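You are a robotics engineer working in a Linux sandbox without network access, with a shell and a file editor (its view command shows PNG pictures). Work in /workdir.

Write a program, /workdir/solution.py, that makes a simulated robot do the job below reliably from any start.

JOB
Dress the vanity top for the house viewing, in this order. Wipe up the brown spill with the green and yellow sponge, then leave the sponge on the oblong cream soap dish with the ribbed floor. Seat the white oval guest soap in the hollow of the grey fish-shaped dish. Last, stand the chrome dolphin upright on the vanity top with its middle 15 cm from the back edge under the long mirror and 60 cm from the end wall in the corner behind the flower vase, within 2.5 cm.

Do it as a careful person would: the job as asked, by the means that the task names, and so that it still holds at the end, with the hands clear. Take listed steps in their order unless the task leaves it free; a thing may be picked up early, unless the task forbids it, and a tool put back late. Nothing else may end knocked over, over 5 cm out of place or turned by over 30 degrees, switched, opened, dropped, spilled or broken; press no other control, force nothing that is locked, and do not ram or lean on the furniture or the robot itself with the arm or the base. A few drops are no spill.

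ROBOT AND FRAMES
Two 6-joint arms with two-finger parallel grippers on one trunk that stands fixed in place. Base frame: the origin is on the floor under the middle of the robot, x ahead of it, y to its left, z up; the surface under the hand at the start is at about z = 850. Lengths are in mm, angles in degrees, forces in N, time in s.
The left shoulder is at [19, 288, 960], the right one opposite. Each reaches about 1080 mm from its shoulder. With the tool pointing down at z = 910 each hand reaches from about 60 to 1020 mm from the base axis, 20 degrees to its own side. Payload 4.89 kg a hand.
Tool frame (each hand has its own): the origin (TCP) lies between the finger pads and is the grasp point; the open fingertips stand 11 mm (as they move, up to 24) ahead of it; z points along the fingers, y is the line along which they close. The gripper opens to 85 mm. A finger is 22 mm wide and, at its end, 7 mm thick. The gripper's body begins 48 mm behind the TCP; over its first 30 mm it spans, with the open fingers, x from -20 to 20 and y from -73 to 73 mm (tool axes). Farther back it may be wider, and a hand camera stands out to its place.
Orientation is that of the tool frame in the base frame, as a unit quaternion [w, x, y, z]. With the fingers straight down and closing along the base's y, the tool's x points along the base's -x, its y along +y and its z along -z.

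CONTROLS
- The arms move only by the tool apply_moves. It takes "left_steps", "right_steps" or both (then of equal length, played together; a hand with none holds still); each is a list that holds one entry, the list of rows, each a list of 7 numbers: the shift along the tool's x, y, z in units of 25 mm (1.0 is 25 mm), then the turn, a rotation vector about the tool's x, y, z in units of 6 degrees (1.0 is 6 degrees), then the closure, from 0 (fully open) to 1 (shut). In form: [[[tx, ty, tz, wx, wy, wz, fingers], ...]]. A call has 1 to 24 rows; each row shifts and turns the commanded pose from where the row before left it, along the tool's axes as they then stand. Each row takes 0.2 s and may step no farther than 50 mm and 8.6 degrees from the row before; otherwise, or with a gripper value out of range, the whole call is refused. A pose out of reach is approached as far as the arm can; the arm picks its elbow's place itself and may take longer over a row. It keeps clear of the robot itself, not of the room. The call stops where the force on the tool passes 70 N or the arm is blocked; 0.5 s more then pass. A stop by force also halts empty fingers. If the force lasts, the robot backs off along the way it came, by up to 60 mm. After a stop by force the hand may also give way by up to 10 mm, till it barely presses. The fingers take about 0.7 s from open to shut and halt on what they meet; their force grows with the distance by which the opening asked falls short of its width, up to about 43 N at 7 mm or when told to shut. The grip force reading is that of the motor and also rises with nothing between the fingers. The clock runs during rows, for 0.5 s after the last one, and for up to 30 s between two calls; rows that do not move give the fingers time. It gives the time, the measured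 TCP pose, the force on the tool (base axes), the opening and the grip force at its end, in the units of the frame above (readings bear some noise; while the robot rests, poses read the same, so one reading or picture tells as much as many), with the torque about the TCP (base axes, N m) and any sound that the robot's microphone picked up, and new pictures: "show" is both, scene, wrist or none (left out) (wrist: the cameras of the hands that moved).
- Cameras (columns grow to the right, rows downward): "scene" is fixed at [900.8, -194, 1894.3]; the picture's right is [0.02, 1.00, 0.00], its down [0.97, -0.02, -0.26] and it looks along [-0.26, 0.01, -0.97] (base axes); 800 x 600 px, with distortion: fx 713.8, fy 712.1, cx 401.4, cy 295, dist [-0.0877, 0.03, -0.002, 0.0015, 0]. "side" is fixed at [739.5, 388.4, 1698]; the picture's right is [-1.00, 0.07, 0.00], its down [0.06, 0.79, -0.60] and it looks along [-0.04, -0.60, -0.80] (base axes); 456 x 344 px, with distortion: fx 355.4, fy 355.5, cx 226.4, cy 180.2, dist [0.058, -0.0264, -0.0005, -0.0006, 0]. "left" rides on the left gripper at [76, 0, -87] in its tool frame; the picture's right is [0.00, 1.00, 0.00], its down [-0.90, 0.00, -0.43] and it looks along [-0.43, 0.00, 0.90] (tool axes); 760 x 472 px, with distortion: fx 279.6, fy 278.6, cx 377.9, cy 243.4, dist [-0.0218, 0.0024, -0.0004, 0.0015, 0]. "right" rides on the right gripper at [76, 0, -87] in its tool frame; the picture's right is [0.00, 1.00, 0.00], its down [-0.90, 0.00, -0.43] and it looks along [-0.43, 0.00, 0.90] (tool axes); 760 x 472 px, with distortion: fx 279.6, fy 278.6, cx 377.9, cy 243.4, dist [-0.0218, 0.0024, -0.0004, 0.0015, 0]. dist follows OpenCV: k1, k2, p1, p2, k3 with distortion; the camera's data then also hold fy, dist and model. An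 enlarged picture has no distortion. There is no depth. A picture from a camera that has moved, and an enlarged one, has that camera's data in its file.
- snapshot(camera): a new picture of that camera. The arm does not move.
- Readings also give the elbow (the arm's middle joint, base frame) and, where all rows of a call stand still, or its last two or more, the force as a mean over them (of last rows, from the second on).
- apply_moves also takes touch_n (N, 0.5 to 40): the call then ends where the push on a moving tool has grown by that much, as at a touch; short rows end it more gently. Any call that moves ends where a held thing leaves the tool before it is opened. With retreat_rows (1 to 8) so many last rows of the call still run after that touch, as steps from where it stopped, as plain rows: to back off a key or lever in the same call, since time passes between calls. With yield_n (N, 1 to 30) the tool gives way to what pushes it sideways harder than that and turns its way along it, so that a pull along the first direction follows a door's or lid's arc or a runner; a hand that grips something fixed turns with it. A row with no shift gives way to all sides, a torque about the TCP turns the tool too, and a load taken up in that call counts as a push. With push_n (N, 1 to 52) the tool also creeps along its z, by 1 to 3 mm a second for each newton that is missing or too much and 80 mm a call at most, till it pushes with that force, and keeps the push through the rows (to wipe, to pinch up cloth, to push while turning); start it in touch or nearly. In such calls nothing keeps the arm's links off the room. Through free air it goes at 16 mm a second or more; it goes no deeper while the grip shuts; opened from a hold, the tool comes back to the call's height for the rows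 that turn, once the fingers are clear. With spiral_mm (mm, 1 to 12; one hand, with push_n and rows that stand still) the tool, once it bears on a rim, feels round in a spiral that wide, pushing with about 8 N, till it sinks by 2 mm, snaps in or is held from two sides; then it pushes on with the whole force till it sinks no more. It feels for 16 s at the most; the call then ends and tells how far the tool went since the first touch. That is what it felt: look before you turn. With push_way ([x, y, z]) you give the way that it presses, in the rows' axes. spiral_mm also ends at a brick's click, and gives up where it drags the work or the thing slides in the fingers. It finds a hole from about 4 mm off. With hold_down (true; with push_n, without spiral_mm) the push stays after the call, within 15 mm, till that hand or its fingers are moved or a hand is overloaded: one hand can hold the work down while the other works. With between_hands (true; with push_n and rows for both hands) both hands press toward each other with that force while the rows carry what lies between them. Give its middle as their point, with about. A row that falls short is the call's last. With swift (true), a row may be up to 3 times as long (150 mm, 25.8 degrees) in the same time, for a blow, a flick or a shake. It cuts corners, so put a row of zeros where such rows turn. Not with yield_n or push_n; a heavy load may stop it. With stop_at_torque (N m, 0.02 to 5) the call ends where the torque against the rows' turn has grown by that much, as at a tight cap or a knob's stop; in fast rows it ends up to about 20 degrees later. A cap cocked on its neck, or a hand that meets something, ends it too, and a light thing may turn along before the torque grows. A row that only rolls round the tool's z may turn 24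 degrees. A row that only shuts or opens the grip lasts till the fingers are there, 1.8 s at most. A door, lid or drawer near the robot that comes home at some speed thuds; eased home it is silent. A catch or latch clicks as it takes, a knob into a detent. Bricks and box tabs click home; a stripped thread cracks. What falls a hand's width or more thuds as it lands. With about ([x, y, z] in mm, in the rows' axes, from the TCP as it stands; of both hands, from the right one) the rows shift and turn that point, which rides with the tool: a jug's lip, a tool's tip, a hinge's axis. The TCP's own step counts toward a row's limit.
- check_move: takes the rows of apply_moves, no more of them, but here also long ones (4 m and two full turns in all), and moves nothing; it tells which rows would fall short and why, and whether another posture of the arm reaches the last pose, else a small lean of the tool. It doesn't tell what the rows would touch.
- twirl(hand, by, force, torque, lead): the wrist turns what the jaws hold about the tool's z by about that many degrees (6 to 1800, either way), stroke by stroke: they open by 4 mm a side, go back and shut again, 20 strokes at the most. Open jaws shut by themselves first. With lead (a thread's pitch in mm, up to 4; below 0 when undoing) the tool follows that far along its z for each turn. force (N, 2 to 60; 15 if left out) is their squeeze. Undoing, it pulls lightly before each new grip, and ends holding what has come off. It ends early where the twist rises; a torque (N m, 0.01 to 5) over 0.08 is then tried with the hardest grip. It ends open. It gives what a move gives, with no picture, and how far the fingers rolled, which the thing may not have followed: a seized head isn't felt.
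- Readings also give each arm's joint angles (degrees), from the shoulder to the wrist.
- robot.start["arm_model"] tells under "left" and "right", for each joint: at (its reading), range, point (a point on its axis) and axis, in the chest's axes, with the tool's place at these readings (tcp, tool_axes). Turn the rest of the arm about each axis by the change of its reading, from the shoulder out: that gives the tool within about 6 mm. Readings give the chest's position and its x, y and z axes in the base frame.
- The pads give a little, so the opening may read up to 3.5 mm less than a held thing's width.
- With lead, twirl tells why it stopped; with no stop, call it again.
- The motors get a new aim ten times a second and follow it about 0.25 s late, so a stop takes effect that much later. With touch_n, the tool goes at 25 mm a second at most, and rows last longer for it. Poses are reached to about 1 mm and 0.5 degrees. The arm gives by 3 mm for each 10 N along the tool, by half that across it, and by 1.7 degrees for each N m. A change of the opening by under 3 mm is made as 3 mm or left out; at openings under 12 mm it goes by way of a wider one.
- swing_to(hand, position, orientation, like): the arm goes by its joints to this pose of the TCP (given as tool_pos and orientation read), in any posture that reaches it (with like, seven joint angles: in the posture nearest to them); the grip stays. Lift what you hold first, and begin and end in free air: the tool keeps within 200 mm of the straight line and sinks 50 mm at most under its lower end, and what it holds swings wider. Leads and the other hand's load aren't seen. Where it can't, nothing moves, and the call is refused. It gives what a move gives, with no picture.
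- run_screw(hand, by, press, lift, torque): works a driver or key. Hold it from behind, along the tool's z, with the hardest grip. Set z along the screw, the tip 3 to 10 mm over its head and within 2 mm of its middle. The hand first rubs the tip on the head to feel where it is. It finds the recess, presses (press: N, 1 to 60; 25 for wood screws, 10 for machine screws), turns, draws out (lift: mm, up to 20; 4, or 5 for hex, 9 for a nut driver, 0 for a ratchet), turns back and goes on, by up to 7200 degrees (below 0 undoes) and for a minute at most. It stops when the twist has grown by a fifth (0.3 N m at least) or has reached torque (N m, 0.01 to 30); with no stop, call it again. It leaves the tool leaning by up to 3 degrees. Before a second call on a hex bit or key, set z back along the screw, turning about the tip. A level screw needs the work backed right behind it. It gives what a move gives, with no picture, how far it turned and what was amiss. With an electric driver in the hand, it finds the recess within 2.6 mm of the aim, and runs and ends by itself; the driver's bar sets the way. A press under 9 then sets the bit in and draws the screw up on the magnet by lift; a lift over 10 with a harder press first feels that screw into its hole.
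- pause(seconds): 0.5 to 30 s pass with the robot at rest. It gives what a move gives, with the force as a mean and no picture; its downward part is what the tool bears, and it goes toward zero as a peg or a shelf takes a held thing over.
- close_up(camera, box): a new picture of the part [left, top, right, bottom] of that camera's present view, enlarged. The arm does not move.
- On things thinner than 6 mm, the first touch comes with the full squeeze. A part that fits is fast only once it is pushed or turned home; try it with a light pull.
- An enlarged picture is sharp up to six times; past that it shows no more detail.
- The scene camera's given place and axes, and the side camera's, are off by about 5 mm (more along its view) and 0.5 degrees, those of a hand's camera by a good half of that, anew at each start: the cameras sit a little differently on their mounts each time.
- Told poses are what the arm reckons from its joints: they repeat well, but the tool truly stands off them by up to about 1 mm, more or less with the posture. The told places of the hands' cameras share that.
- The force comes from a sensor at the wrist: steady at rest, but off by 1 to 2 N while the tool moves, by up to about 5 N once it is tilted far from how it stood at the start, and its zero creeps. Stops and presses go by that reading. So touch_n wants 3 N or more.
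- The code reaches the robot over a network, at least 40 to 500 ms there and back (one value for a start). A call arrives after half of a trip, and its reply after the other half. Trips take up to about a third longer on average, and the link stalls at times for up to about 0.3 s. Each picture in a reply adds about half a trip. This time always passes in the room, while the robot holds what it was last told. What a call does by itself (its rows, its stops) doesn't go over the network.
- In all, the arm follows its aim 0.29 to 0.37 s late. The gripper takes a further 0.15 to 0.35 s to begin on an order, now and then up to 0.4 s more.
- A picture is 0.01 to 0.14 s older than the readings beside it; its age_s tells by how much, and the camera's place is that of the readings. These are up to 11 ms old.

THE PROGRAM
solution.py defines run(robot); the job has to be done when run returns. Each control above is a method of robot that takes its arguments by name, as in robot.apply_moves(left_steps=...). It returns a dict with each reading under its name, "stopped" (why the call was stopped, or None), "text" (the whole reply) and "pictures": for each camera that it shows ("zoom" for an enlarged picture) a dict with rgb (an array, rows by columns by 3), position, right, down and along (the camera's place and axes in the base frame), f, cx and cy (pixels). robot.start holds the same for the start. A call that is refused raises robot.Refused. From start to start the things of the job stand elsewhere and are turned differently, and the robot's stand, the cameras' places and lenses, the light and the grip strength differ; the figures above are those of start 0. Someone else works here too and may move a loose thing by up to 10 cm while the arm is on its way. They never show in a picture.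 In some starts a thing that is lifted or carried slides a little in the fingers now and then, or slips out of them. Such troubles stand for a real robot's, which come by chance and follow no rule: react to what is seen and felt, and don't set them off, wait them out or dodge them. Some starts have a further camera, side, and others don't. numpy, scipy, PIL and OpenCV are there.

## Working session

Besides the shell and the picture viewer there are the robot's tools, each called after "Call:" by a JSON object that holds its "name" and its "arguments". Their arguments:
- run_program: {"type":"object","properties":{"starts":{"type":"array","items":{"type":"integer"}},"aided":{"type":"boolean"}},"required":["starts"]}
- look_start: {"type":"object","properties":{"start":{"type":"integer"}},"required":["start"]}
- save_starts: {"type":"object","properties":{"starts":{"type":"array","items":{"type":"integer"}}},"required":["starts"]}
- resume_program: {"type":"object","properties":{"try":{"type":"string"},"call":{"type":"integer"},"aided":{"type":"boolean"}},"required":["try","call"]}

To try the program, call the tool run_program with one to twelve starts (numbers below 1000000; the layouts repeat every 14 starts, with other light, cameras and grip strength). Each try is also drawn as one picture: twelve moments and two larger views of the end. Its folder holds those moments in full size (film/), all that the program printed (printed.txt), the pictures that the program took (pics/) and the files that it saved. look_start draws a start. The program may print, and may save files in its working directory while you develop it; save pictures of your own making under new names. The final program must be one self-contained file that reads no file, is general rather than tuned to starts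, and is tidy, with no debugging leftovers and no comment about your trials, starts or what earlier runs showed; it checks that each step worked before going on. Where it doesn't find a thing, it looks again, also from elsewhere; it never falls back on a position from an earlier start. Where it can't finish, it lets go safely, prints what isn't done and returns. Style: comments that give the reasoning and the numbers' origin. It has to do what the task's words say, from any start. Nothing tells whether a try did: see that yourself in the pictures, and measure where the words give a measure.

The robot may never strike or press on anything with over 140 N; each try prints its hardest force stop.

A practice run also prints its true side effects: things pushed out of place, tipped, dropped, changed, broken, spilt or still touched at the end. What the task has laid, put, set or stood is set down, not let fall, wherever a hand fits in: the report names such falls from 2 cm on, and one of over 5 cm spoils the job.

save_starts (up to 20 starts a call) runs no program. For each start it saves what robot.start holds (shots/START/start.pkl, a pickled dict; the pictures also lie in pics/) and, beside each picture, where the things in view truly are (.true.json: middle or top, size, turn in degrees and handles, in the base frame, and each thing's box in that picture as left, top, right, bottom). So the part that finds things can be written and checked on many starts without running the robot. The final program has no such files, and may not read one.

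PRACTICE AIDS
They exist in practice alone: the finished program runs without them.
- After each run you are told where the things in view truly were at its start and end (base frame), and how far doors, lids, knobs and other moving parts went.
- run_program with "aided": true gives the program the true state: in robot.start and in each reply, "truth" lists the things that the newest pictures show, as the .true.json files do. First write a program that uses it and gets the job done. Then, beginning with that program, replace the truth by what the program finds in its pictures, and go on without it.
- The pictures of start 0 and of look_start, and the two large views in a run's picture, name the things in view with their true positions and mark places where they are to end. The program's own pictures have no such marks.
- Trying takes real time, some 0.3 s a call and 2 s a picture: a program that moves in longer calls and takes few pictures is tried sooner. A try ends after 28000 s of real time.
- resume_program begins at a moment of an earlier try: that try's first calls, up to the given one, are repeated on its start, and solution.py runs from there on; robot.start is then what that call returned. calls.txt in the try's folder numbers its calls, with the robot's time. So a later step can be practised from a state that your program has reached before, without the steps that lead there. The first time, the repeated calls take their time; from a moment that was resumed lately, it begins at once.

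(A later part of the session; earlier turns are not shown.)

View /workdir/dev/a.png

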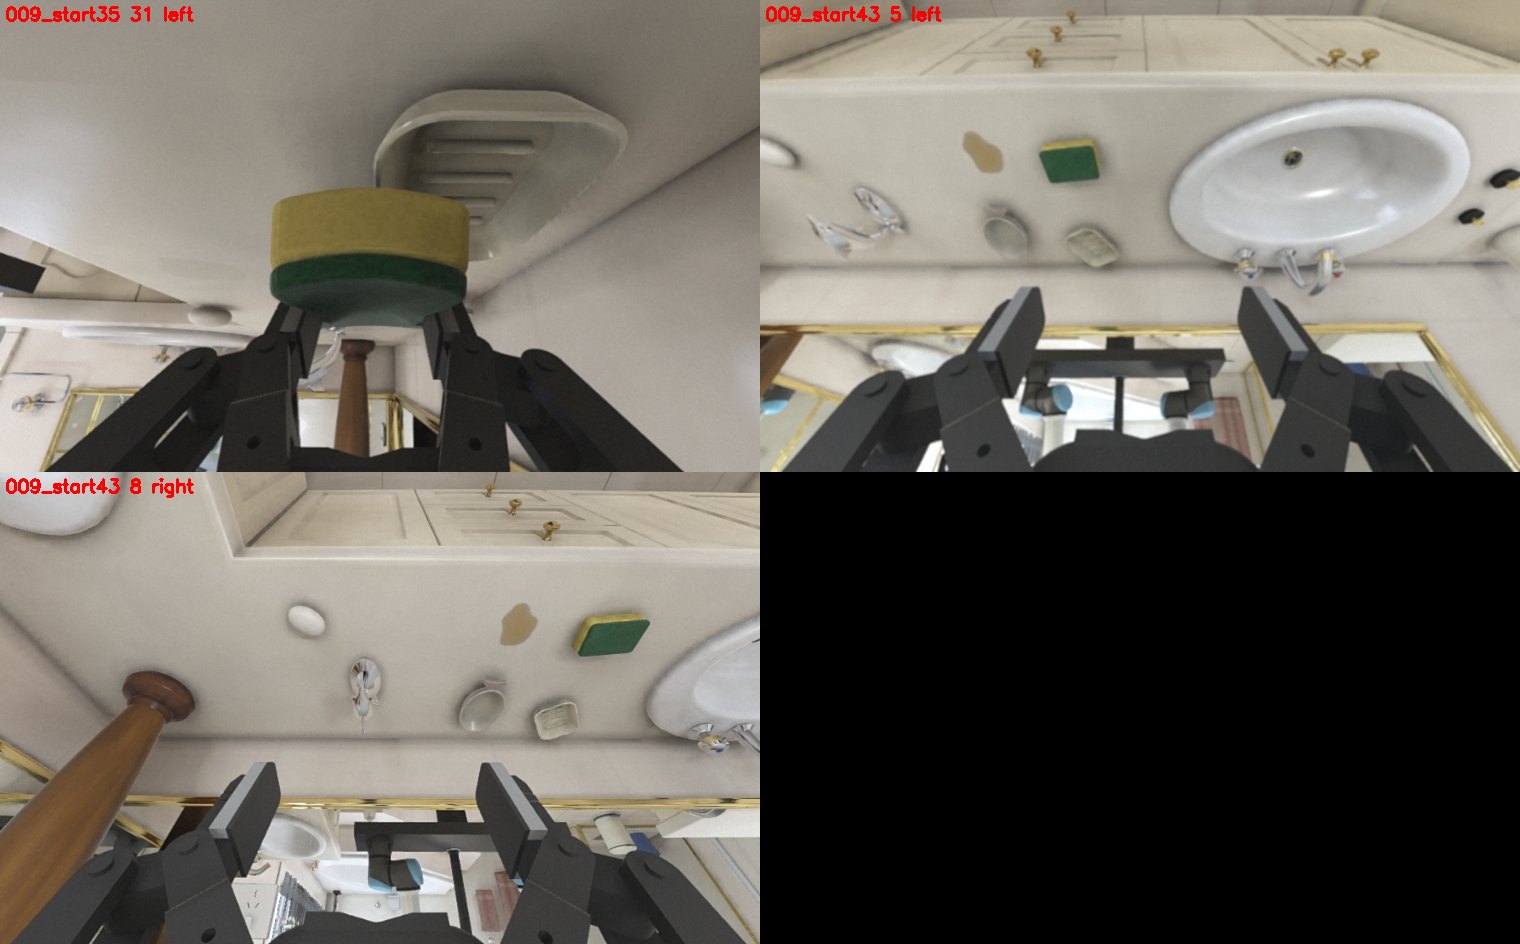

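```bash
cd /workdir && cat build.sh && ls -la src && cat /tmp/dry.txt | tail -20; pgrep -af dry.py; cat src/a_head.py src/b_see.py
```

```text
#!/bin/sh
cd /workdir && cat src/a_head.py src/b_see.py src/c_room.py src/d_plan.py src/e_job.py $1 > solution.py && python -m py_compile solution.py && rm -rf __pycache__ && wc -l solution.py
total 80
drwxr-xr-x 2 agent agent  4096 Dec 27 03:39 .
drwxr-xr-x 9 agent agent  4096 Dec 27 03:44 ..
-rw-r--r-- 1 agent agent  3408 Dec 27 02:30 a_head.py
-rw-r--r-- 1 agent agent 11441 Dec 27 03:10 b_see.py
-rw-r--r-- 1 agent agent 16075 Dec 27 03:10 c_room.py
-rw-r--r-- 1 agent agent 10902 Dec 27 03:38 d_plan.py
-rw-r--r-- 1 agent agent 15714 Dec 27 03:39 e_job.py
-rw-r--r-- 1 agent agent  3350 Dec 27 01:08 z_aided.py
-rw-r--r-- 1 agent agent  4281 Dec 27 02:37 z_dev.py
10/10 guest soap [ 63 -36]: ['l180/0', 'r180/0', 'r180/0'] high [44, 67, 20] rows 318 17s []
"""Dress the vanity top: wipe the spill, put sponge and soap on their dishes, stand the dolphin.

Lengths are in mm and angles in degrees, in the robot's base frame.
A *spot* is [x, y, z, yaw] of a thing: the middle of its underside and the way of its long axis.
A *pose* is [x, y, z, yaw, roll, pitch] of a tool: 0, 0, 0 points straight down with the camera
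toward the robot, and pitch turns about the line along which the fingers close.
"""
import itertools
from contextlib import suppress
from dataclasses import dataclass

import cv2
import numpy as np
from scipy.spatial import cKDTree
from scipy.spatial.transform import Rotation

TOP = 850.0                                    # height of the vanity top
DEPTH = 450.0                                  # of the top, from back edge to front edge
BASIN = 1270.0                                 # from the end wall to the rim of the basin
FROM_BACK, FROM_END = 150.0, 600.0             # where the dolphin's middle is to stand
SPONGE, SOAP, DOLPHIN = "sponge", "guest soap", "dolphin"
RIBBED, FISH = "ribbed dish", "fish dish"
DISH_OF = {SPONGE: RIBBED, SOAP: FISH}

# The things' sizes, measured in rectified close-ups: length, width, height, corner radius.
SIZE = {SPONGE: (92, 62, 32, 8), SOAP: (63, 45, 33, 22), DOLPHIN: (139, 64, 136, 30),
        RIBBED: (123.5, 88.5, 23, 25), FISH: (134, 92, 28, 45)}
# How far above the top a thing rests in its dish. The sponge is wider than the ribbed floor and
# lies on the sloping walls.
SEAT = {SPONGE: 12.0, SOAP: 4.0}


class Mishap(Exception):
    """A step did not go as planned; the step is begun again from a fresh look."""


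# ------------------------------------------------------------------------------------ geometry

def wrap(angle, period=360.0):
    return (angle + period / 2) % period - period / 2


def heading(yaw):
    yaw = np.radians(yaw)
    return np.stack([np.cos(yaw), np.sin(yaw)], -1)


def length(vectors):
    return np.linalg.norm(vectors, axis=-1)


def unit(vectors):
    return vectors / np.maximum(length(vectors), 1e-9)[..., None]


def combinations(*choices):
    return np.array(list(itertools.product(*choices)), float)


def turned(points, yaw):
    """Points (2D or 3D) turned about the vertical."""
    cos, sin = np.cos(np.radians(yaw)), np.sin(np.radians(yaw))
    out = np.array(points, float)
    out[..., 0], out[..., 1] = (cos * out[..., 0] - sin * out[..., 1],
                                sin * out[..., 0] + cos * out[..., 1])
    return out


def placed(points, spot):
    """Points given in a thing's own axes, for the thing standing at this spot."""
    return turned(points, spot[3]) + spot[:3]


DOWN = np.diag([-1.0, 1.0, -1.0])


def tool_axes(poses):
    return Rotation.from_euler("ZXY", poses[..., 3:] * [1, 1, -1], degrees=True).as_matrix() @ DOWN


def raised(places, by):
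    """Spots or poses moved up."""
    return places + by * np.eye(places.shape[-1])[2]


def effort(a, b):
    """How long the move between two poses is; a degree takes as long as 4 mm."""
    return np.maximum(length((b - a)[..., :3]), 4 * length((b - a)[..., 3:]))


def sampled(corners, step):
    """The poses along a path, at most `step` apart by effort, without the first one."""
    legs = [np.linspace(a, b, int(effort(a, b) / step) + 2)[1:]
            for a, b in zip(corners, corners[1:]) if effort(a, b) > 0.1]
    return np.vstack(legs or [corners[-1]])


# -------------------------------------------------------------------------------------- seeing

def behind_balls(eye, points, centres, radii):
    """Whether the sight line from the eye to each point passes through one of the balls."""
    to_ball = centres - eye
    far = length(to_ball) > radii + 15                     # leaves out the camera's own housing
    edge = np.sqrt(1 - (radii[far] / length(to_ball[far])) ** 2)
    return (unit(points - eye) @ unit(to_ball[far]).T > edge).any(-1)


class Picture:
    """A picture freed of distortion, as the cues that tell the things from the beige top.

    The cues are logarithms, so their differences do not depend on brightness or colour cast.
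    They are NaN outside the picture and behind the given balls (the arms and their load).
    `shift` corrects the camera's told place, and `askew` bounds the error of its axes (radians).
    """

    def __init__(self, data, balls=None, shift=0.0, askew=0.0):
        self.eye, self.focal, self.askew = np.add(data["position"], shift), data["f"], askew
        lens = np.array([[data["f"], 0, data["cx"]], [0, data["fy"], data["cy"]], [0, 0, 1]])
        self.matrix = lens @ [data["right"], data["down"], data["along"]]
        size = data["rgb"].shape[1::-1]
        bending = np.array(data["dist"])
        maps = cv2.initUndistortRectifyMap(lens, bending, None, lens, size, cv2.CV_32F)
        logs = np.log(cv2.GaussianBlur(np.float32(data["rgb"]), (0, 0), 0.6) + 8)
        logs = cv2.remap(logs, *maps, cv2.INTER_LINEAR, borderValue=(np.nan,) * 3)
        red, green, blue = cv2.split(logs)
        self.cues = {"light": (green + blue) / 2, "green": green - red, "brown": red - blue}
        # The sponge is blanked out where it would mislead. Its pad (0.3 to 0.5 greener than all
        # else) has edges like a rim; its foam (0.6 yellower, the spill 0.25) passes for spill.
        for cue, colour, excess in (("light", green - red, 0.2), ("brown", green - blue, 0.4)):
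            sponge = np.uint8(colour > np.nanmedian(colour) + excess)
            self.cues[cue][cv2.dilate(sponge, np.ones((5, 5))) > 0] = np.nan
        if balls is not None:
            column, row = np.meshgrid(*(np.arange(1.5, side, 4) for side in size))
            rays = np.dstack([column, row, np.ones_like(row)]) @ np.linalg.inv(self.matrix).T
            hidden = np.uint8(behind_balls(self.eye, self.eye + rays, *balls))
            for values in self.cues.values():
                values[cv2.resize(hidden, size, interpolation=cv2.INTER_NEAREST) > 0] = np.nan

    def sample(self, cue, points, shifts=np.zeros((1, 3))):
        """The cue at each of the points (columns), moved by each of the shifts (rows)."""
        across, down, depth = (np.float32(self.matrix @ shifts.T)[:, :, None]
                               + np.float32(self.matrix @ (points - self.eye).T)[:, None])
        depth = np.maximum(depth, 1e-3)
        return cv2.remap(self.cues[cue], across / depth, down / depth, cv2.INTER_LINEAR,
                         borderValue=np.nan)

    def doubt(self, spot):
        """How far off a place on the top may be when it is read from this picture."""
        sight = self.eye - spot[:3]
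        return 2 + self.askew * (sight @ sight) / sight[2]


def mount_error(picture, tcp, axes, gap):
    """How far a hand's camera sits from its told place, in tool axes.

    Each open finger shows a light strip on its near face (x = 11), 1.7 to 7 mm out from the pad
    and ending at z = -26. The shift that lays these edges on the picture is the error.
    """
    edges = [((11, 1.7, z), (0, 1, 0)) for z in range(-24, 8, 2)]
    edges += [((11, 7, z), (0, -1, 0)) for z in range(-24, -8, 2)]
    edges += [((11, y, -26), (0, 0, 1)) for y in np.linspace(2.7, 6, 12)]
    points, inward = np.array(edges, float).transpose(1, 0, 2)
    points[:, 1] += gap / 2
    points, inward = (np.r_[one, one * (1, -1, 1)] @ axes.T for one in (points, inward))
    shift = np.zeros(3)
    for reach, step in ((12, 0.8), (1.2, 0.15)):
        shifts = shift + combinations(*[np.arange(-reach, reach + 0.01, step)] * 3)
        strip, beside = (picture.sample("light", tcp + points + aside * inward, shifts)
                         for aside in (0.2 + 0.8 * step, -0.2 - 0.8 * step))
        scores = mean_seen(np.tanh((strip - beside) / 0.8), 1)
        shift = shifts[scores.argmax()]
    return -shift @ axes if scores.max() > 0.3 else np.zeros(3)      # a true fit scores over 0.4


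def rounded(long, wide, corner, count):
    """Evenly spaced points round an oblong with rounded corners."""
    angle = np.arange(0.5, 361)
    ring = heading(angle) * corner + np.sign(heading(angle)) * (np.array([long, wide]) / 2 - corner)
    run = np.r_[0, np.cumsum(length(np.diff(ring, axis=0)))]
    at = np.linspace(0, run[-1], count, endpoint=False)
    return np.c_[np.interp(at, run, ring[:, 0]), np.interp(at, run, ring[:, 1])]


def marks(name, spot):
    """Points round a thing that must be in view for it to be found."""
    long, wide, high, corner = SIZE[name]
    ring = rounded(long + 12, wide + 12, corner, 16)
    return placed(np.r_[np.c_[ring, np.full(16, high)], np.c_[ring, np.zeros(16)]], spot)


# The dolphin's body from tail to nose (along, height, radius), from a rectified side view.
SPINE = np.array([(-53, 24, 5), (-52, 42, 6.5), (-46, 62, 9.5), (-35, 80, 13.5), (-19, 96, 16.5),
                  (0, 107, 18.5), (18, 113, 17), (35, 116, 12), (47, 117, 5.5), (68, 117, 2)])
EYES = np.array([(38, 14, 117), (38, -14, 117)])


def outline(name, eye, count):
    """A thing's outline as seen from the eye, in its own axes: points and the way out from each."""
    long, wide, high, corner = SIZE[name]
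    circle = heading(np.linspace(0, 360, count, endpoint=False))
    if name == SOAP:                          # an ellipsoid: a sphere's horizon, stretched
        half = np.array([long, wide, high]) / 2
        eye = eye / half - (0, 0, 1)
        across = np.linalg.svd(eye[None])[2][1:]
        horizon = eye / (eye @ eye) + np.sqrt(1 - 1 / (eye @ eye)) * circle @ across
        return (horizon + (0, 0, 1)) * half, unit(horizon / half)
    ring = {FISH: circle * (long / 2, wide / 2), DOLPHIN: circle * (56.5, 32) - (12.5, 0)}.get(name)
    if ring is None:
        ring = rounded(long, wide, corner, count)
    points = np.c_[ring, np.full(count, 6 if name == DOLPHIN else high)]
    along = np.roll(points, -1, 0) - np.roll(points, 1, 0)
    if name == SPONGE:                        # on the near side the 6 mm green pad shows its edge
        points[np.cross(along, eye - points)[:, 2] < 0, 2] -= 6
    out = unit(np.cross(along, eye - points))
    if name == DOLPHIN:                       # its oval foot, and both flanks of its body
        at = np.linspace(0, len(SPINE) - 1, count // 2)
        x, z, radius = (np.interp(at, range(len(SPINE)), column) for column in SPINE.T)
        spine = np.c_[x, 0 * x, z]
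        flank = unit(np.cross(np.gradient(spine, axis=0), eye - spine))
        points = np.r_[points, spine + radius[:, None] * flank, spine - radius[:, None] * flank]
        out = np.r_[out, flank, -flank]
        free = ~behind_balls(eye, points + 2 * out, spine, radius)
        inward = circle[::count // 8] @ np.linalg.svd(eye[None] - EYES[0])[2][1:]
        points = np.vstack([points[free], *(EYES[:, None] - 2.3 * inward)])
        out = np.r_[out[free], inward, inward]
    return points, out


def mean_seen(values, share):
    """The mean of each row's known values; a row with under this share known counts for less."""
    seen = np.isfinite(values)
    return np.where(seen, values, 0).sum(1) / np.maximum(seen.sum(1), share * values.shape[1])


def match(picture, name, spot, shifts, rough):
    """How well the thing shows (0 to 1) at the spot moved by each shift, roughly or exactly."""
    points, out = outline(name, turned(picture.eye - spot[:3], -spot[3]), 24 if rough else 48)
    step = max(2.2 if rough else 1.5, 1.2 * length(picture.eye - spot[:3]) / picture.focal)
    probes = points + np.multiply.outer([-9, *step * np.arange(-1.5, 2)], out)
    values = picture.sample("green" if name == SPONGE else "light",
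                            placed(probes.reshape(-1, 3), spot), shifts)
    core, inner, edge, outer, beyond = np.split(values, 5, axis=1)
    if name in (RIBBED, FISH):                # a thin bright rim between shaded walls
        rim = 2 * np.maximum(edge, outer) - beyond if rough else 2 * edge - outer
        return mean_seen(np.tanh((rim - inner) / 0.1), 0.75)
    # Greener or brighter than what lies around it, by about half of this.
    contrast = {SPONGE: 0.5, SOAP: 0.2, DOLPHIN: 0.12}[name]
    shows = np.tanh((inner + edge - outer - beyond) / contrast)
    # Shade and reflections turn an edge round in places; such an edge counts half.
    score = mean_seen(np.maximum(shows, -0.5 * shows), 0.75)
    if name == SPONGE:
        return score
    # Inside its outline the soap is smooth (under 0.04); the chrome is full of reflections (0.1).
    busy = mean_seen(np.minimum(abs(np.diff(core[:, ::1 if rough else 2], 2)), 0.2), 0.1)
    return score * np.interp(busy, (0.05, 0.09), (1, 0) if name == SOAP else (0, 1))


def best_match(picture, name, spot, turns, shifts, rough=False):
    scores = np.array([match(picture, name, spot + [0, 0, 0, by], shifts, rough) for by in turns])
    turn, shift = np.unravel_index(scores.argmax(), scores.shape)
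    return scores.max(), spot + np.r_[shifts[shift], turns[turn]]


def square(reach, step):
    return combinations(*[np.arange(-reach, reach + 0.01, step)] * 2, [0])


def track(picture, name, spot, reach=9):
    """The score and spot of a thing that is known to within `reach` and about 20 degrees."""
    _, spot = best_match(picture, name, spot, range(-20, 21, 4), square(reach, 1.5))
    return best_match(picture, name, spot, range(-4, 5), square(2, 0.5))


def search(picture, name, places):
    """The score and spot of a thing that is at one of these places, turned any way."""
    # The outline depends on the line of sight, so it is worked out anew for each 100 mm tile.
    _, tile = np.unique(places // 100, axis=0, return_inverse=True)
    found = []
    for group in (places[tile == index] for index in range(tile.max() + 1)):
        middle = group.mean(0)
        found += [best_match(picture, name, np.r_[middle, yaw], (-10, 0, 10), group - middle, True)
                  for yaw in range(0, 360 if name == DOLPHIN else 180, 30)]
    found.sort(key=lambda pair: -pair[0])
    return max((track(picture, name, spot) for _, spot in found[:10]), key=lambda pair: pair[0])


def dark_line(pictures, yaws, distances, span):
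    """The score, direction and distance of the shaded crease where a wall stands on the top.

    The crease is sought `distances` away from the robot toward each yaw, over `span` to the left.
    """
    best = -np.inf, None, None
    for yaw in yaws:
        line = turned(combinations([0], span, [TOP]), yaw)
        score = 0
        for picture in pictures:
            near, crease, far = (
                picture.sample("light", line, turned(np.outer(distances + aside, [1, 0, 0]), yaw))
                for aside in (-18, 0, 18))
            score += mean_seen(np.tanh((np.minimum(near, far) - crease) / 0.15), 0.4) / len(pictures)
        if score.max() > best[0]:
            best = score.max(), yaw, distances[score.argmax()]
    return best
```

```bash
cd /workdir && cat src/c_room.py src/d_plan.py
```

```text
# ------------------------------------------------------------------------------------- the map

# Each thing as upright blocks in its own axes: middle along it, half length, half width, foot,
# top and corner radius. The dolphin (nose toward +x) is its foot, its tail and its body. The
# fish's tail is given at both ends, so that it need not be told from the head.
BLOCKS = {name: [(0, long / 2, wide / 2, 0, high, corner)]
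          for name, (long, wide, high, corner) in SIZE.items()}
BLOCKS[DOLPHIN] = [(-12, 58, 32, 0, 20, 28), (-52, 18, 30, 0, 90, 10), (10, 60, 22, 62, 136, 18)]
BLOCKS[FISH].append((0, 91, 20, 0, 29, 4))


# The score from which a match is the thing itself. The order is that of the search: what is
# easiest to tell goes first, and its place is then ruled out for the others.
SURE = {SPONGE: 0.55, RIBBED: 0.58, FISH: 0.58, SOAP: 0.75, DOLPHIN: 0.63}
CLOSE_LOOK = 7.0        # a look whose doubt is under this is exact enough to work by
MOVED = 140.0           # how far to search: someone may move a thing by 100 mm


class Room:
    """What is known of the vanity: its walls, the things that stand on it and the spill."""

    def __init__(self):
        self.spots, self.doubts = {}, {}      # a thing in a hand is not listed
        self.spill = None                     # the brown places, on a 2 mm grid
        self.yaw = 0.0                        # the way from the robot squarely to the mirror
        self.back = self.end = None           # the back edge that way, the end wall to its right

    def from_walls(self, points):
        """Distances of points from the back edge and from the end wall."""
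        ahead, left = np.moveaxis(turned(points[..., :2], -self.yaw), -1, 0)
        return self.back - ahead, self.end + left

    def at(self, from_back, from_end, height=0.0):
        ahead, left, up = np.broadcast_arrays(self.back - from_back, from_end - self.end, height)
        return turned(np.stack([ahead, left, TOP + up], -1), self.yaw)

    def grid(self, step):
        """Places all over the stretch of the top that lies between the vase and the basin."""
        return self.at(*np.meshgrid(np.arange(44, DEPTH - 9, step), np.arange(330, BASIN, step)))

    def margin(self, points):
        """How far inside the vanity top points lie, from its long edges and from the basin."""
        from_back, from_end = self.from_walls(points)
        return np.min([from_back, DEPTH - from_back, BASIN - from_end], 0)

    def others(self, *spare):
        return [name for name in self.spots if name not in spare]

    def distance(self, points, names):
        """Distance of points from the nearest of these things (below 0 inside)."""
        nearest = np.full(points.shape[:-1], np.inf)
        for name in names:
            spot = self.spots[name]
            x, y, z = np.moveaxis(turned(points - spot[:3], -spot[3]), -1, 0)
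            for middle, long, wide, foot, top, corner in BLOCKS[name]:
                flat = np.hypot(np.maximum(abs(x - middle) - long + corner, 0),
                                np.maximum(abs(y) - wide + corner, 0)) - corner
                over = np.maximum(foot - z, z - top)
                outside = np.hypot(np.maximum(flat, 0), np.maximum(over, 0))
                nearest = np.minimum(nearest, outside + np.minimum(np.maximum(flat, over), 0))
        return nearest

    def clearance(self, centres, radii, spare=()):
        """The least gap between each set of balls and the walls, the vase and the things."""
        gap = self.distance(centres, self.others(*spare))
        if self.back is not None:
            from_back, from_end = self.from_walls(centres)
            height = centres[..., 2] - TOP
            # Above the 170 mm splashback the mirror's frame and a power point stand out.
            wall = np.minimum(from_back, from_end) - np.where(height > 140, 25, 5)
            # The corner belongs to the vase, and from 400 mm up to its flowers as well.
            corner = np.hypot(np.maximum(from_back - 170, 0), np.maximum(from_end - 190, 0))
            gap = np.minimum(gap, np.minimum(wall, corner - np.where(height > 400, 170, 90)))
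        return (gap - radii).min(-1)

    def in_sight(self, eyes, points, names, margin=4.0):
        """Whether the sight lines from the eyes to the points pass these things."""
        slope = (eyes - points) / (eyes - points)[..., 2:]
        tallest = max((SIZE[name][2] for name in names), default=0)
        return np.all([self.distance(points + up * slope, names) > margin
                       for up in range(0, tallest + 1, 15)], 0)

    def shows(self, picture, name):
        """Whether the thing would be well in view if it were still at its spot."""
        spot = self.spots[name]
        points = marks(name, spot)
        seen = np.isfinite(picture.sample("green", points)[0])
        if name != DOLPHIN and DOLPHIN in self.spots:     # the only thing tall enough to hide one
            seen &= self.in_sight(picture.eye, points, [DOLPHIN])
        return seen.mean() > 0.75 and unit(picture.eye - spot[:3])[2] > 0.55

    def dishes_under(self, name, spot):
        """The dishes that a sponge or soap at this spot lies in or on."""
        return [dish for dish in DISH_OF.values() if name in DISH_OF and dish in self.spots
                and self.distance(np.r_[spot[:2], TOP + 10], [dish]) < SIZE[name][1] / 2 - 12]

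    def rested(self, name, spot):
        """The spot, at the height of what the thing would rest on there."""
        return np.r_[spot[:2], TOP + (SEAT[name] if self.dishes_under(name, spot) else 0), spot[3]]

    def places_for(self, name, reach):
        """The places within reach of a thing's last spot that no other thing rules out."""
        places = self.grid(4).reshape(-1, 3)
        if name in self.spots:
            places = places[length((places - self.spots[name][:3])[:, :2]) < reach]
        shared = DISH_OF.values() if name in DISH_OF else DISH_OF if name != DOLPHIN else ()
        return places[self.distance(places + (0, 0, 15), self.others(name, *shared)) > 8]

    def locate(self, picture, name, reach=0.0):
        """Seeks a thing at its last spot and within reach of it, and notes it if it shows."""
        last, found = self.spots.get(name), []
        if last is not None:
            slack = min(self.doubts[name] + picture.doubt(last), 27)
            found.append(track(picture, name, last, slack))
        places = self.places_for(name, reach)
        if len(places):
            found.append(search(picture, name, places))
        score, spot = max(found, key=lambda pair: pair[0])
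        rested = self.rested(name, spot)
        if rested[2] != spot[2]:
            score, spot = track(picture, name, rested, 15)
        if score < SURE[name]:
            return False
        # A rough look does not overrule a closer one, unless it shows that the thing has moved.
        doubt = picture.doubt(spot)
        if (last is None or doubt < max(self.doubts[name], CLOSE_LOOK)
                or length(spot[:2] - last[:2]) > doubt + self.doubts[name]):
            self.spots[name], self.doubts[name] = spot, doubt
        return True

    def stains(self, picture, places):
        """Which places of a grid can be seen, and which of those are brown.

        The spill is 0.3 browner than the top around it, and shadows are under 0.1 browner.
        """
        brown = picture.sample("brown", places[0], places[:, 0] - places[0, 0])
        margin = 4 + picture.doubt(places.mean((0, 1)))
        seen = np.isfinite(brown) & self.in_sight(picture.eye, places, self.others(), margin)
        if not seen.any():
            return seen, seen
        return seen, seen & (brown > np.median(brown[seen]) + 0.16)

    def find_spill(self, picture):
        """Notes the largest brown patch on the top, if it is more than a few drops."""
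        places = self.grid(2)
        _, patches = cv2.connectedComponents(np.uint8(self.stains(picture, places)[1]))
        sizes = np.bincount(patches.ravel(), patches.ravel() > 0)
        if sizes.max() > 100:
            self.spill = places[patches == sizes.argmax(), :2]


def hand_balls(gap):
    """The hand as balls (x, y, z, radius in tool axes), from pictures of it at three openings."""
    tip = np.interp(gap, [38, 59, 85], [24, 20, 12])
    finger = [(x, gap / 2 + 6, tip - back, 8) for x in (-4, 4) for back in (7, 20, 32)]
    finger += [(0, gap / 2 + 17, tip - 48, 16), (0, gap / 4 + 38, -62, 16), (0, 54, -82, 17),
               (0, 16, -70, 25)]
    column = [(0, 0, z, 41) for z in range(-115, -276, -40)]
    fittings = [(81, 0, -99, 21), (52, 0, -115, 10), (-42, 0, -101, 22)]    # camera, stalk, box
    return np.array(finger + [(x, -y, z, r) for x, y, z, r in finger] + column + fittings)


# The things that are carried, as balls in their own axes.
BALLS = {SPONGE: [(x, y, 16, 17) for x in (-34, -11, 11, 34) for y in (-19, 0, 19)],
         SOAP: [(x, y, 17, 17) for x, y in ((-16, 0), (16, 0), (0, -8), (0, 8))],
         DOLPHIN: [(x, y, 12, 12) for x in (-60, -40, -12, 16, 34) for y in (-21, 21)]
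         + [(-50, 0, 55, 20), (-25, 0, 105, 30), (15, 0, 105, 28), (52, 0, 116, 18)]}


@dataclass
class Grasp:
    """How a thing sits in the hand."""
    name: str
    yaw: float            # the tool's yaw less the thing's
    pitch: float          # the tool's pitch while the thing is level
    point: np.ndarray     # the TCP in the thing's axes
    width: float          # of the thing between the fingers, unsqueezed
    origin: np.ndarray = None     # the spot from which it was taken

    def in_tool(self, points):
        return (points - self.point) @ tool_axes(np.array([0, 0, 0, self.yaw, 0, self.pitch]))

    def balls(self):
        balls = np.array(BALLS[self.name], float)
        return np.c_[self.in_tool(balls[:, :3]), balls[:, 3]]

    def poses(self, spots, roll=0.0, pitch=0.0):
        """Tool poses that put the thing at these spots, tipped by roll and pitch."""
        spots = np.atleast_2d(spots)
        poses = np.zeros((len(spots), 6))
        poses[:, 3], poses[:, 4], poses[:, 5] = spots[:, 3] + self.yaw, roll, self.pitch + pitch
        poses[:, :3] = spots[:, :3] - tool_axes(poses) @ self.in_tool(np.zeros(3))
        return poses

    def spot(self, pose):
        """Where the thing is with the tool at this pose."""
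        return np.r_[pose[:3] + tool_axes(pose) @ self.in_tool(np.zeros(3)), pose[3] - self.yaw]


# ------------------------------------------------------------------------------------- the arm

class Arm:
    """One arm: its geometry, its latest readings and its plain moves."""

    def __init__(self, robot, side):
        self.robot, self.side, self.reply = robot, side, robot.start
        self.closure, self.grasp = 0.0, None
        self.mount = mount_error(Picture(robot.start["pictures"][side]), self.reading("tool_pos"),
                                 self.axes, self.gap)
        # Joints 2, 3 and 4 turn in one upright plane; the wrist stands off to its side.
        model = robot.start["arm_model"][side]
        point, across = np.array(model["point"]), np.array(model["axis"][1])
        roll_axis = np.array(model["axis"][6])
        self.base = point[0] + robot.start["chest position"]
        self.upper, self.fore = length(np.cross([point[3] - point[1], point[4] - point[3]], across))
        self.offset = (point[5] - point[0]) @ across
        self.link = length(np.cross(point[6] - point[5], roll_axis))
        self.tool = abs((model["tcp"] - point[5]) @ roll_axis)
        self.roll_limit = model["range"][6][1] - 8

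    def reading(self, name):
        return self.reply[f"{self.side}_{name}"]

    @property
    def gap(self):
        return self.reading("finger_gap")

    @property
    def loaded(self):
        """Whether the fingers press on something; with nothing between them they read 0.2 N."""
        return self.reading("finger_force") > 2 and self.gap > 18

    @property
    def axes(self):
        return Rotation.from_quat(np.roll(self.reading("orientation"), -1)).as_matrix()

    @property
    def pose(self):
        angles = Rotation.from_matrix(self.axes @ DOWN).as_euler("ZXY", degrees=True) * [1, 1, -1]
        return self.unwound(np.r_[self.reading("tool_pos"), angles][None])[0]

    def wrist(self, poses):
        """The wrist's middle, the forearm's end, the way the arm points and the last joint."""
        axes = tool_axes(poses)
        wrist = poses[:, :3] - self.tool * axes[:, :, 2]
        x, y, _ = (wrist - self.base).T
        way = np.degrees(np.arctan2(y, x) - np.arcsin(np.clip(self.offset / np.hypot(x, y), -1, 1)))
        across = np.c_[heading(way + 90), 0 * way]
        link = unit(np.cross(axes[:, :, 2], across))
        roll = np.degrees(np.arctan2((axes[:, :, 1] * link).sum(1), -(axes[:, :, 0] * link).sum(1)))
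        roll = way - poses[:, 3] + wrap(roll - way + poses[:, 3])
        bend = wrist - self.link * link
        return wrist, bend, bend - self.offset * across, roll

    def unwound(self, poses):
        """The same poses, with whole turns of yaw taken out so that the last joint is in range."""
        poses = poses.copy()
        poses[:, 3] += 360 * np.round(self.wrist(poses)[3] / 360)
        return poses

    def slack(self, poses):
        """By how much the arm could stretch farther at these poses (below 0: out of reach)."""
        _, _, forearm, roll = self.wrist(poses)
        slack = self.upper + self.fore - length(forearm - self.base)
        return np.where(abs(roll) > self.roll_limit, -99.0, slack)

    def balls(self, poses, gap, grasp):
        """Hand, wrist and load as balls: centres for each pose, and radii."""
        local = np.vstack([hand_balls(gap)] + ([grasp.balls()] if grasp else []))
        centres = poses[:, None, :3] + local[:, :3] @ tool_axes(poses).transpose(0, 2, 1)
        wrist, bend, forearm, _ = self.wrist(poses)
        links = [wrist + share * (bend - wrist) for share in (0.6, 1.2)]
        links += [bend + share * (forearm - bend) for share in (0.4, 0.8, 1.2)]
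        links += [forearm + back * unit(self.base - forearm) for back in (70, 140)]
        return (np.concatenate([np.stack(links, 1), centres], 1),
                np.r_[[48.0] * len(links), local[:, 3]])

    def cover(self):
        """Balls round all of the arm that may hide the top from a camera, as it now stands."""
        centres, radii = self.balls(self.pose[None], self.gap, self.grasp)
        if self.grasp:                        # a load may sit a little otherwise than it was taken
            radii[-len(BALLS[self.grasp.name]):] += 3
        forearm = np.linspace(self.wrist(self.pose[None])[2][0], self.reading("elbow"), 8)
        return np.r_[centres[0], forearm], np.r_[radii + 5, [60] * len(forearm)]

    def send(self, rows, **options):
        self.reply = self.robot.apply_moves(**{f"{self.side}_steps": [rows]}, **options)
        return self.reply["stopped"]

    def follow(self, corners, step=32.0, **options):
        """Goes through these poses by `step` mm a row. Returns why it was stopped, or None."""
        poses = sampled([self.pose, *corners], step)
        for first in range(0, len(poses), 24):
            here, axes, rows = self.pose[:3], self.axes, []
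            for pose in poses[first:first + 24]:
                new_axes = tool_axes(pose)
                turn = Rotation.from_matrix(axes.T @ new_axes).as_rotvec(degrees=True)
                shift = axes.T @ (pose[:3] - here)
                if length(shift) > 50 or length(turn) > 8.6:
                    return "the arm fell behind its path"
                rows.append([*map(float, shift / 25), *map(float, turn / 6), self.closure])
                here, axes = pose[:3], new_axes
            if self.send(rows, **options):
                return self.reply["stopped"]
        return None

    def set_gap(self, gap):
        """Drives the fingers toward this opening and waits for them."""
        self.closure = float(np.clip(1 - gap / 85, 0, 1))
        self.send([[0.0] * 6 + [self.closure]])


# ------------------------------------------------------------------------------------ planning

@dataclass(frozen=True)
class Handling:
    """How one kind of thing is gripped, carried and set down."""
    height: float       # of the TCP over the thing's underside
    squeeze: float      # the opening asked for while it is held
    hover: float        # how high it is lifted; low, so that it comes to no harm if it slips
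    sides: tuple        # ways to grip it: tool yaw less the thing's, width there, cost
    shifts: tuple       # of the grip along the thing
    tip: float          # how far it may be tipped when it is let go
    pace: float         # mm a row while it is carried


HANDLING = {
    # By the upper two thirds, so that the fingertips stay off the top while it wipes and above
    # the rim when it lies in the dish. 42 mm squeeze it with about 6 N.
    SPONGE: Handling(35, 42, 38, ((0, 65, 0), (180, 65, 0)), (0, -12, 12), 20, 22),
    # The fingertips end 9 mm under its widest girth. End to end it is held less surely.
    SOAP: Handling(29, 0, 42, ((0, 46, 0), (180, 46, 0), (90, 64, 60), (270, 64, 60)), (0,), 12, 18),
    # By the thickest part of the body, which is above the foot's middle, so that it hangs upright.
    DOLPHIN: Handling(112, 0, 20, ((0, 37, 0), (180, 37, 0)), (0,), 0, 13),
}
NO_WAY = 1e4            # the cost of a pose that is out of reach or would hit something


def opening(grasp):
    """The opening with which the fingers come down round a thing."""
    return min(85.0, grasp.width + (40 if grasp.name == DOLPHIN else 24))


def clearance(room, arm, poses, gap, grasp=None, spare=()):
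    """The least gap that hand, wrist and load leave at each pose."""
    centres, radii = arm.balls(poses, gap, grasp)
    own = len(radii) - (len(BALLS[grasp.name]) if grasp else 0)
    # The top's height is known exactly, so a gap there counts thrice. The load may touch it.
    over_top = 3 * (centres[:, :own, 2] - radii[:own] - TOP).min(1)
    return np.minimum(room.clearance(centres, radii, spare), over_top)


def strain(room, arm, poses, rise, gap, grasp=None, spare=()):
    """The cost of coming straight down to each pose from `rise` above it."""
    slack = np.minimum(arm.slack(poses), arm.slack(raised(poses, rise)))
    cost = np.where(slack < 4, NO_WAY, np.maximum(15 - slack, 0))
    within = cost < NO_WAY
    if within.any():
        least = np.min([clearance(room, arm, raised(poses[within], up), gap, grasp, spare)
                        for up in (0, rise / 2, rise)], 0)
        cost[within] += np.where(least < -3, NO_WAY, 0.5 * np.maximum(14 - least, 0) ** 2)
    return cost


def rise_for(grasp):
    """How far above the grip the open fingertips pass 12 mm over the thing."""
    return SIZE[grasp.name][2] - grasp.point[2] + 32


def plan_release(room, arm, grasp, target):
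    """The best pose for setting the held thing down at the target spot, and its cost."""
    name, tip = grasp.name, HANDLING[grasp.name].tip
    if name == DOLPHIN:                       # may face any way, but best as it stood
        turns, costs = np.arange(-180, 180, 15), 0.3 * abs(np.arange(-180, 180, 15))
    else:                                     # lies along its dish, either way round
        turns = np.add.outer([0, 180], [0, -6, 6]).ravel()
        costs = 3 * abs(wrap(turns, 180))
    tips = np.arange(-tip, tip + 1, 4)
    index, roll, pitch = combinations(range(len(turns)), tips, tips[abs(tips) <= 8]).T
    index = index.astype(int)
    poses = arm.unwound(grasp.poses(target + np.outer(turns[index], [0, 0, 0, 1]), roll, pitch))
    cost = costs[index] + 4 * abs(roll) + 5 * abs(pitch)
    cost += strain(room, arm, poses, HANDLING[name].hover, grasp.width + 8, grasp,
                   (name, DISH_OF.get(name)))
    return poses[cost.argmin()], cost.min()


def plan_wipe(room, arm, grasp, spill):
    """The ends of the stroke that rubs most of the spill and touches nothing, and its cost."""
    middle = (spill.min(0) + spill.max(0)) / 2
    spill = spill[::len(spill) // 80 + 1]
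    along = np.arange(-60, 61, 10)
    best = None, NO_WAY
    for yaw, way in itertools.product(range(0, 360, 20), (90, 0)):
        for aside in (0, -10, 10, -20, 20):
            places = middle + aside * heading(yaw + way + 90) + np.outer(along, heading(yaw + way))
            spots = np.c_[places, np.full((len(along), 2), (TOP, yaw))]
            poses = grasp.poses(spots)
            poses[:, 3] = arm.unwound(poses)[len(along) // 2, 3]
            if arm.slack(raised(poses, 20)).max() < 8:
                break
            free = ((arm.slack(raised(poses, 20)) > 8) & (room.margin(places) > 35)
                    & (clearance(room, arm, poses, 46, grasp, (SPONGE,)) > 9))
            runs = np.split(np.arange(len(along)), np.flatnonzero(~free))
            run = max((run[free[run]] for run in runs), key=len)
            if len(run) < 4:
                continue
            # A bit of the spill is done once 40 mm of the sponge's inner part have passed over it.
            under = abs(turned(spill[:, None] - places[run], -yaw)) < (42, 24)
            rubbed = np.minimum(under.all(2).sum(1) / 4, 1)
            cost = (300 * (1 - rubbed.mean()) + 3 * (len(along) - len(run)) + 0.3 * abs(aside)
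                    + 0.05 * abs(poses[0, 3] - arm.pose[3]))
            if cost < best[1]:
                best = poses[run[[0, -1]]], cost
    return best


def plan_grasp(room, arms, name, target, spill=()):
    """The arm and grasp that serve best for picking the thing up and for all that follows."""
    how, spot = HANDLING[name], room.spots[name]
    spare = (name, *room.dishes_under(name, spot))
    options = []
    for arm, (yaw, width, cost), shift in itertools.product(arms, how.sides, how.shifts):
        for pitch in range(-40, 41, 10):
            # Leaning fingers reach less deep, so the TCP goes lower and their tips stay central.
            lean = np.radians(pitch)
            point = np.r_[shift, 0, how.height] - np.r_[14 * np.sin(lean) * heading(yaw),
                                                        14 * (1 - np.cos(lean))]
            grasp = Grasp(name, yaw, pitch, point, width)
            pose = arm.unwound(grasp.poses(spot))
            total = (cost + 1.5 * abs(shift) + 0.03 * pitch ** 2
                     + 0.03 * effort(arm.pose, pose[0])
                     + strain(room, arm, pose, rise_for(grasp), opening(grasp), spare=spare)[0])
            options.append((total, arm, grasp))
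    best, least = None, NO_WAY
    for cost, arm, grasp in sorted(options, key=lambda option: option[0]):
        if cost < least:
            cost += plan_release(room, arm, grasp, target)[1]
        if cost < least and len(spill):
            # A first stroke that is fair will do; what it leaves gets a stroke of its own.
            cost += max(plan_wipe(room, arm, grasp, spill)[1] - 60, 0)
        if cost < least:
            best, least = (arm, grasp), cost
    if best is None:
        raise Mishap(f"no grip on the {name} is clear and in reach")
    return best


# Ways round what is in the way: how much higher, how far aside in x and y, how much turned, and
# whether as a bow through one waypoint (0) or as out, along and back (1).
DETOURS = combinations((0, 25, 60, 110, 170), range(-180, 181, 20), range(-180, 181, 90),
                       range(-120, 121, 30), (0, 1))


def plan_route(room, arm, goal, spare=()):
    """The corners of a short clear path to the goal, or None.

    A load is kept low and away from the top's edges, in case it slips.
    """
    ends = np.array([arm.pose, goal])
    at_ends = clearance(room, arm, ends, arm.gap, arm.grasp, spare)

    def free(poses):
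        # 10 mm of room all the way, save close to an end that has less itself.
        wanted = np.minimum(10, (at_ends - 1 + 0.1 * effort(poses[:, None], ends)).min(1))
        good = clearance(room, arm, poses, arm.gap, arm.grasp, spare) >= wanted
        if arm.grasp:
            good &= room.margin(poses) >= min(50, room.margin(ends).min() - 1)
        return good & (arm.slack(poses) >= min(3, arm.slack(ends).min() - 1))

    up, x, y, turn, spread = DETOURS.T
    # Each end is left upward and a little toward the shoulder, which keeps the hand in reach.
    first, last = (end + np.outer(np.maximum(ends[:, 2].min() + up - end[2], 0),
                                  [*0.4 * unit(arm.base[:2] - end[:2]), 1, 0, 0, 0]) for end in ends)
    via = (first + last) / 2 + np.c_[x, y, abs(first - last)[:, 2] / 2, turn, 0 * x, 0 * x]
    along = (last - first) * np.outer(spread, [0.5, 0.5, 0, 0, 0, 0])
    paths = np.stack(np.broadcast_arrays(ends[0], first, via - along, via + along, last, goal), 1)
    cost = effort(paths[:, :-1], paths[:, 1:]).sum(1) + abs(DETOURS) @ [0.1, 0.1, 0.1, 0.5, 10]
    if arm.grasp:
        cost += 20 * up + 4 * np.maximum(90 - room.margin(paths[:, 2:4]).min(1), 0)
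    for batch in np.array_split(paths[cost.argsort()], 50):
        for path in batch[free(batch[:, 1:5].reshape(-1, 6)).reshape(-1, 4).all(1)]:
            if free(sampled(path, 12)).all():
                return path[1:]
    return None


CAMERA = np.array([76.0, 0.0, -87.0])                            # on the hand, in tool axes
CAMERA_AXES = np.array([[0, 1, 0], [-0.9, 0, -0.43], [-0.43, 0, 0.9]])    # right, down, along


def plan_view(room, arm, points, near, subject=None):
    """Poses close to `near` from which the hand's camera looks down on the points, best first."""
    if arm.grasp:                             # a load stays low and level
        rises, pitches = (0, 6), (arm.grasp.pitch,)
    else:
        rises, pitches = (50, 90, 140), (near[5], near[5] / 2, 0, -15, 15)
    steps = range(-160, 161, 40)
    x, y, up, turn, pitch = combinations(steps, steps, rises, (0, -45, 45, -90, 90), pitches).T
    poses = np.c_[near[:3] + np.c_[x, y, up], near[3] + turn, 0 * x, pitch]
    poses = poses[(arm.slack(poses) > 6) & (room.margin(poses) > 70 if arm.grasp else True)]
    axes = tool_axes(poses)
    local = (points - poses[:, None, :3]) @ axes
    right, down, along = np.moveaxis((local - CAMERA) @ CAMERA_AXES.T, -1, 0)
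    balls = np.vstack([hand_balls(arm.gap)] + ([arm.grasp.balls()] if arm.grasp else []))
    seen = ((abs(right) < 1.2 * along) & (abs(down) < 0.8 * along)
            & ~behind_balls(CAMERA, local, balls[:, :3], balls[:, 3] + 6))
    eyes = poses[:, :3] + axes @ CAMERA
    if DOLPHIN in room.spots and subject != DOLPHIN:         # the only thing tall enough to hide one
        seen &= room.in_sight(eyes[:, None], points, [DOLPHIN])
    sight = unit(eyes - points.mean(0))
    cost = (400 * (1 - seen.mean(1)) + 250 * (1 - sight[:, 2]) + 0.15 * effort(poses, near)
            + 0.05 * effort(poses, arm.pose))
    poses = poses[cost.argsort()[:300]]
    return poses[clearance(room, arm, poses, arm.gap, arm.grasp) > 12]
```

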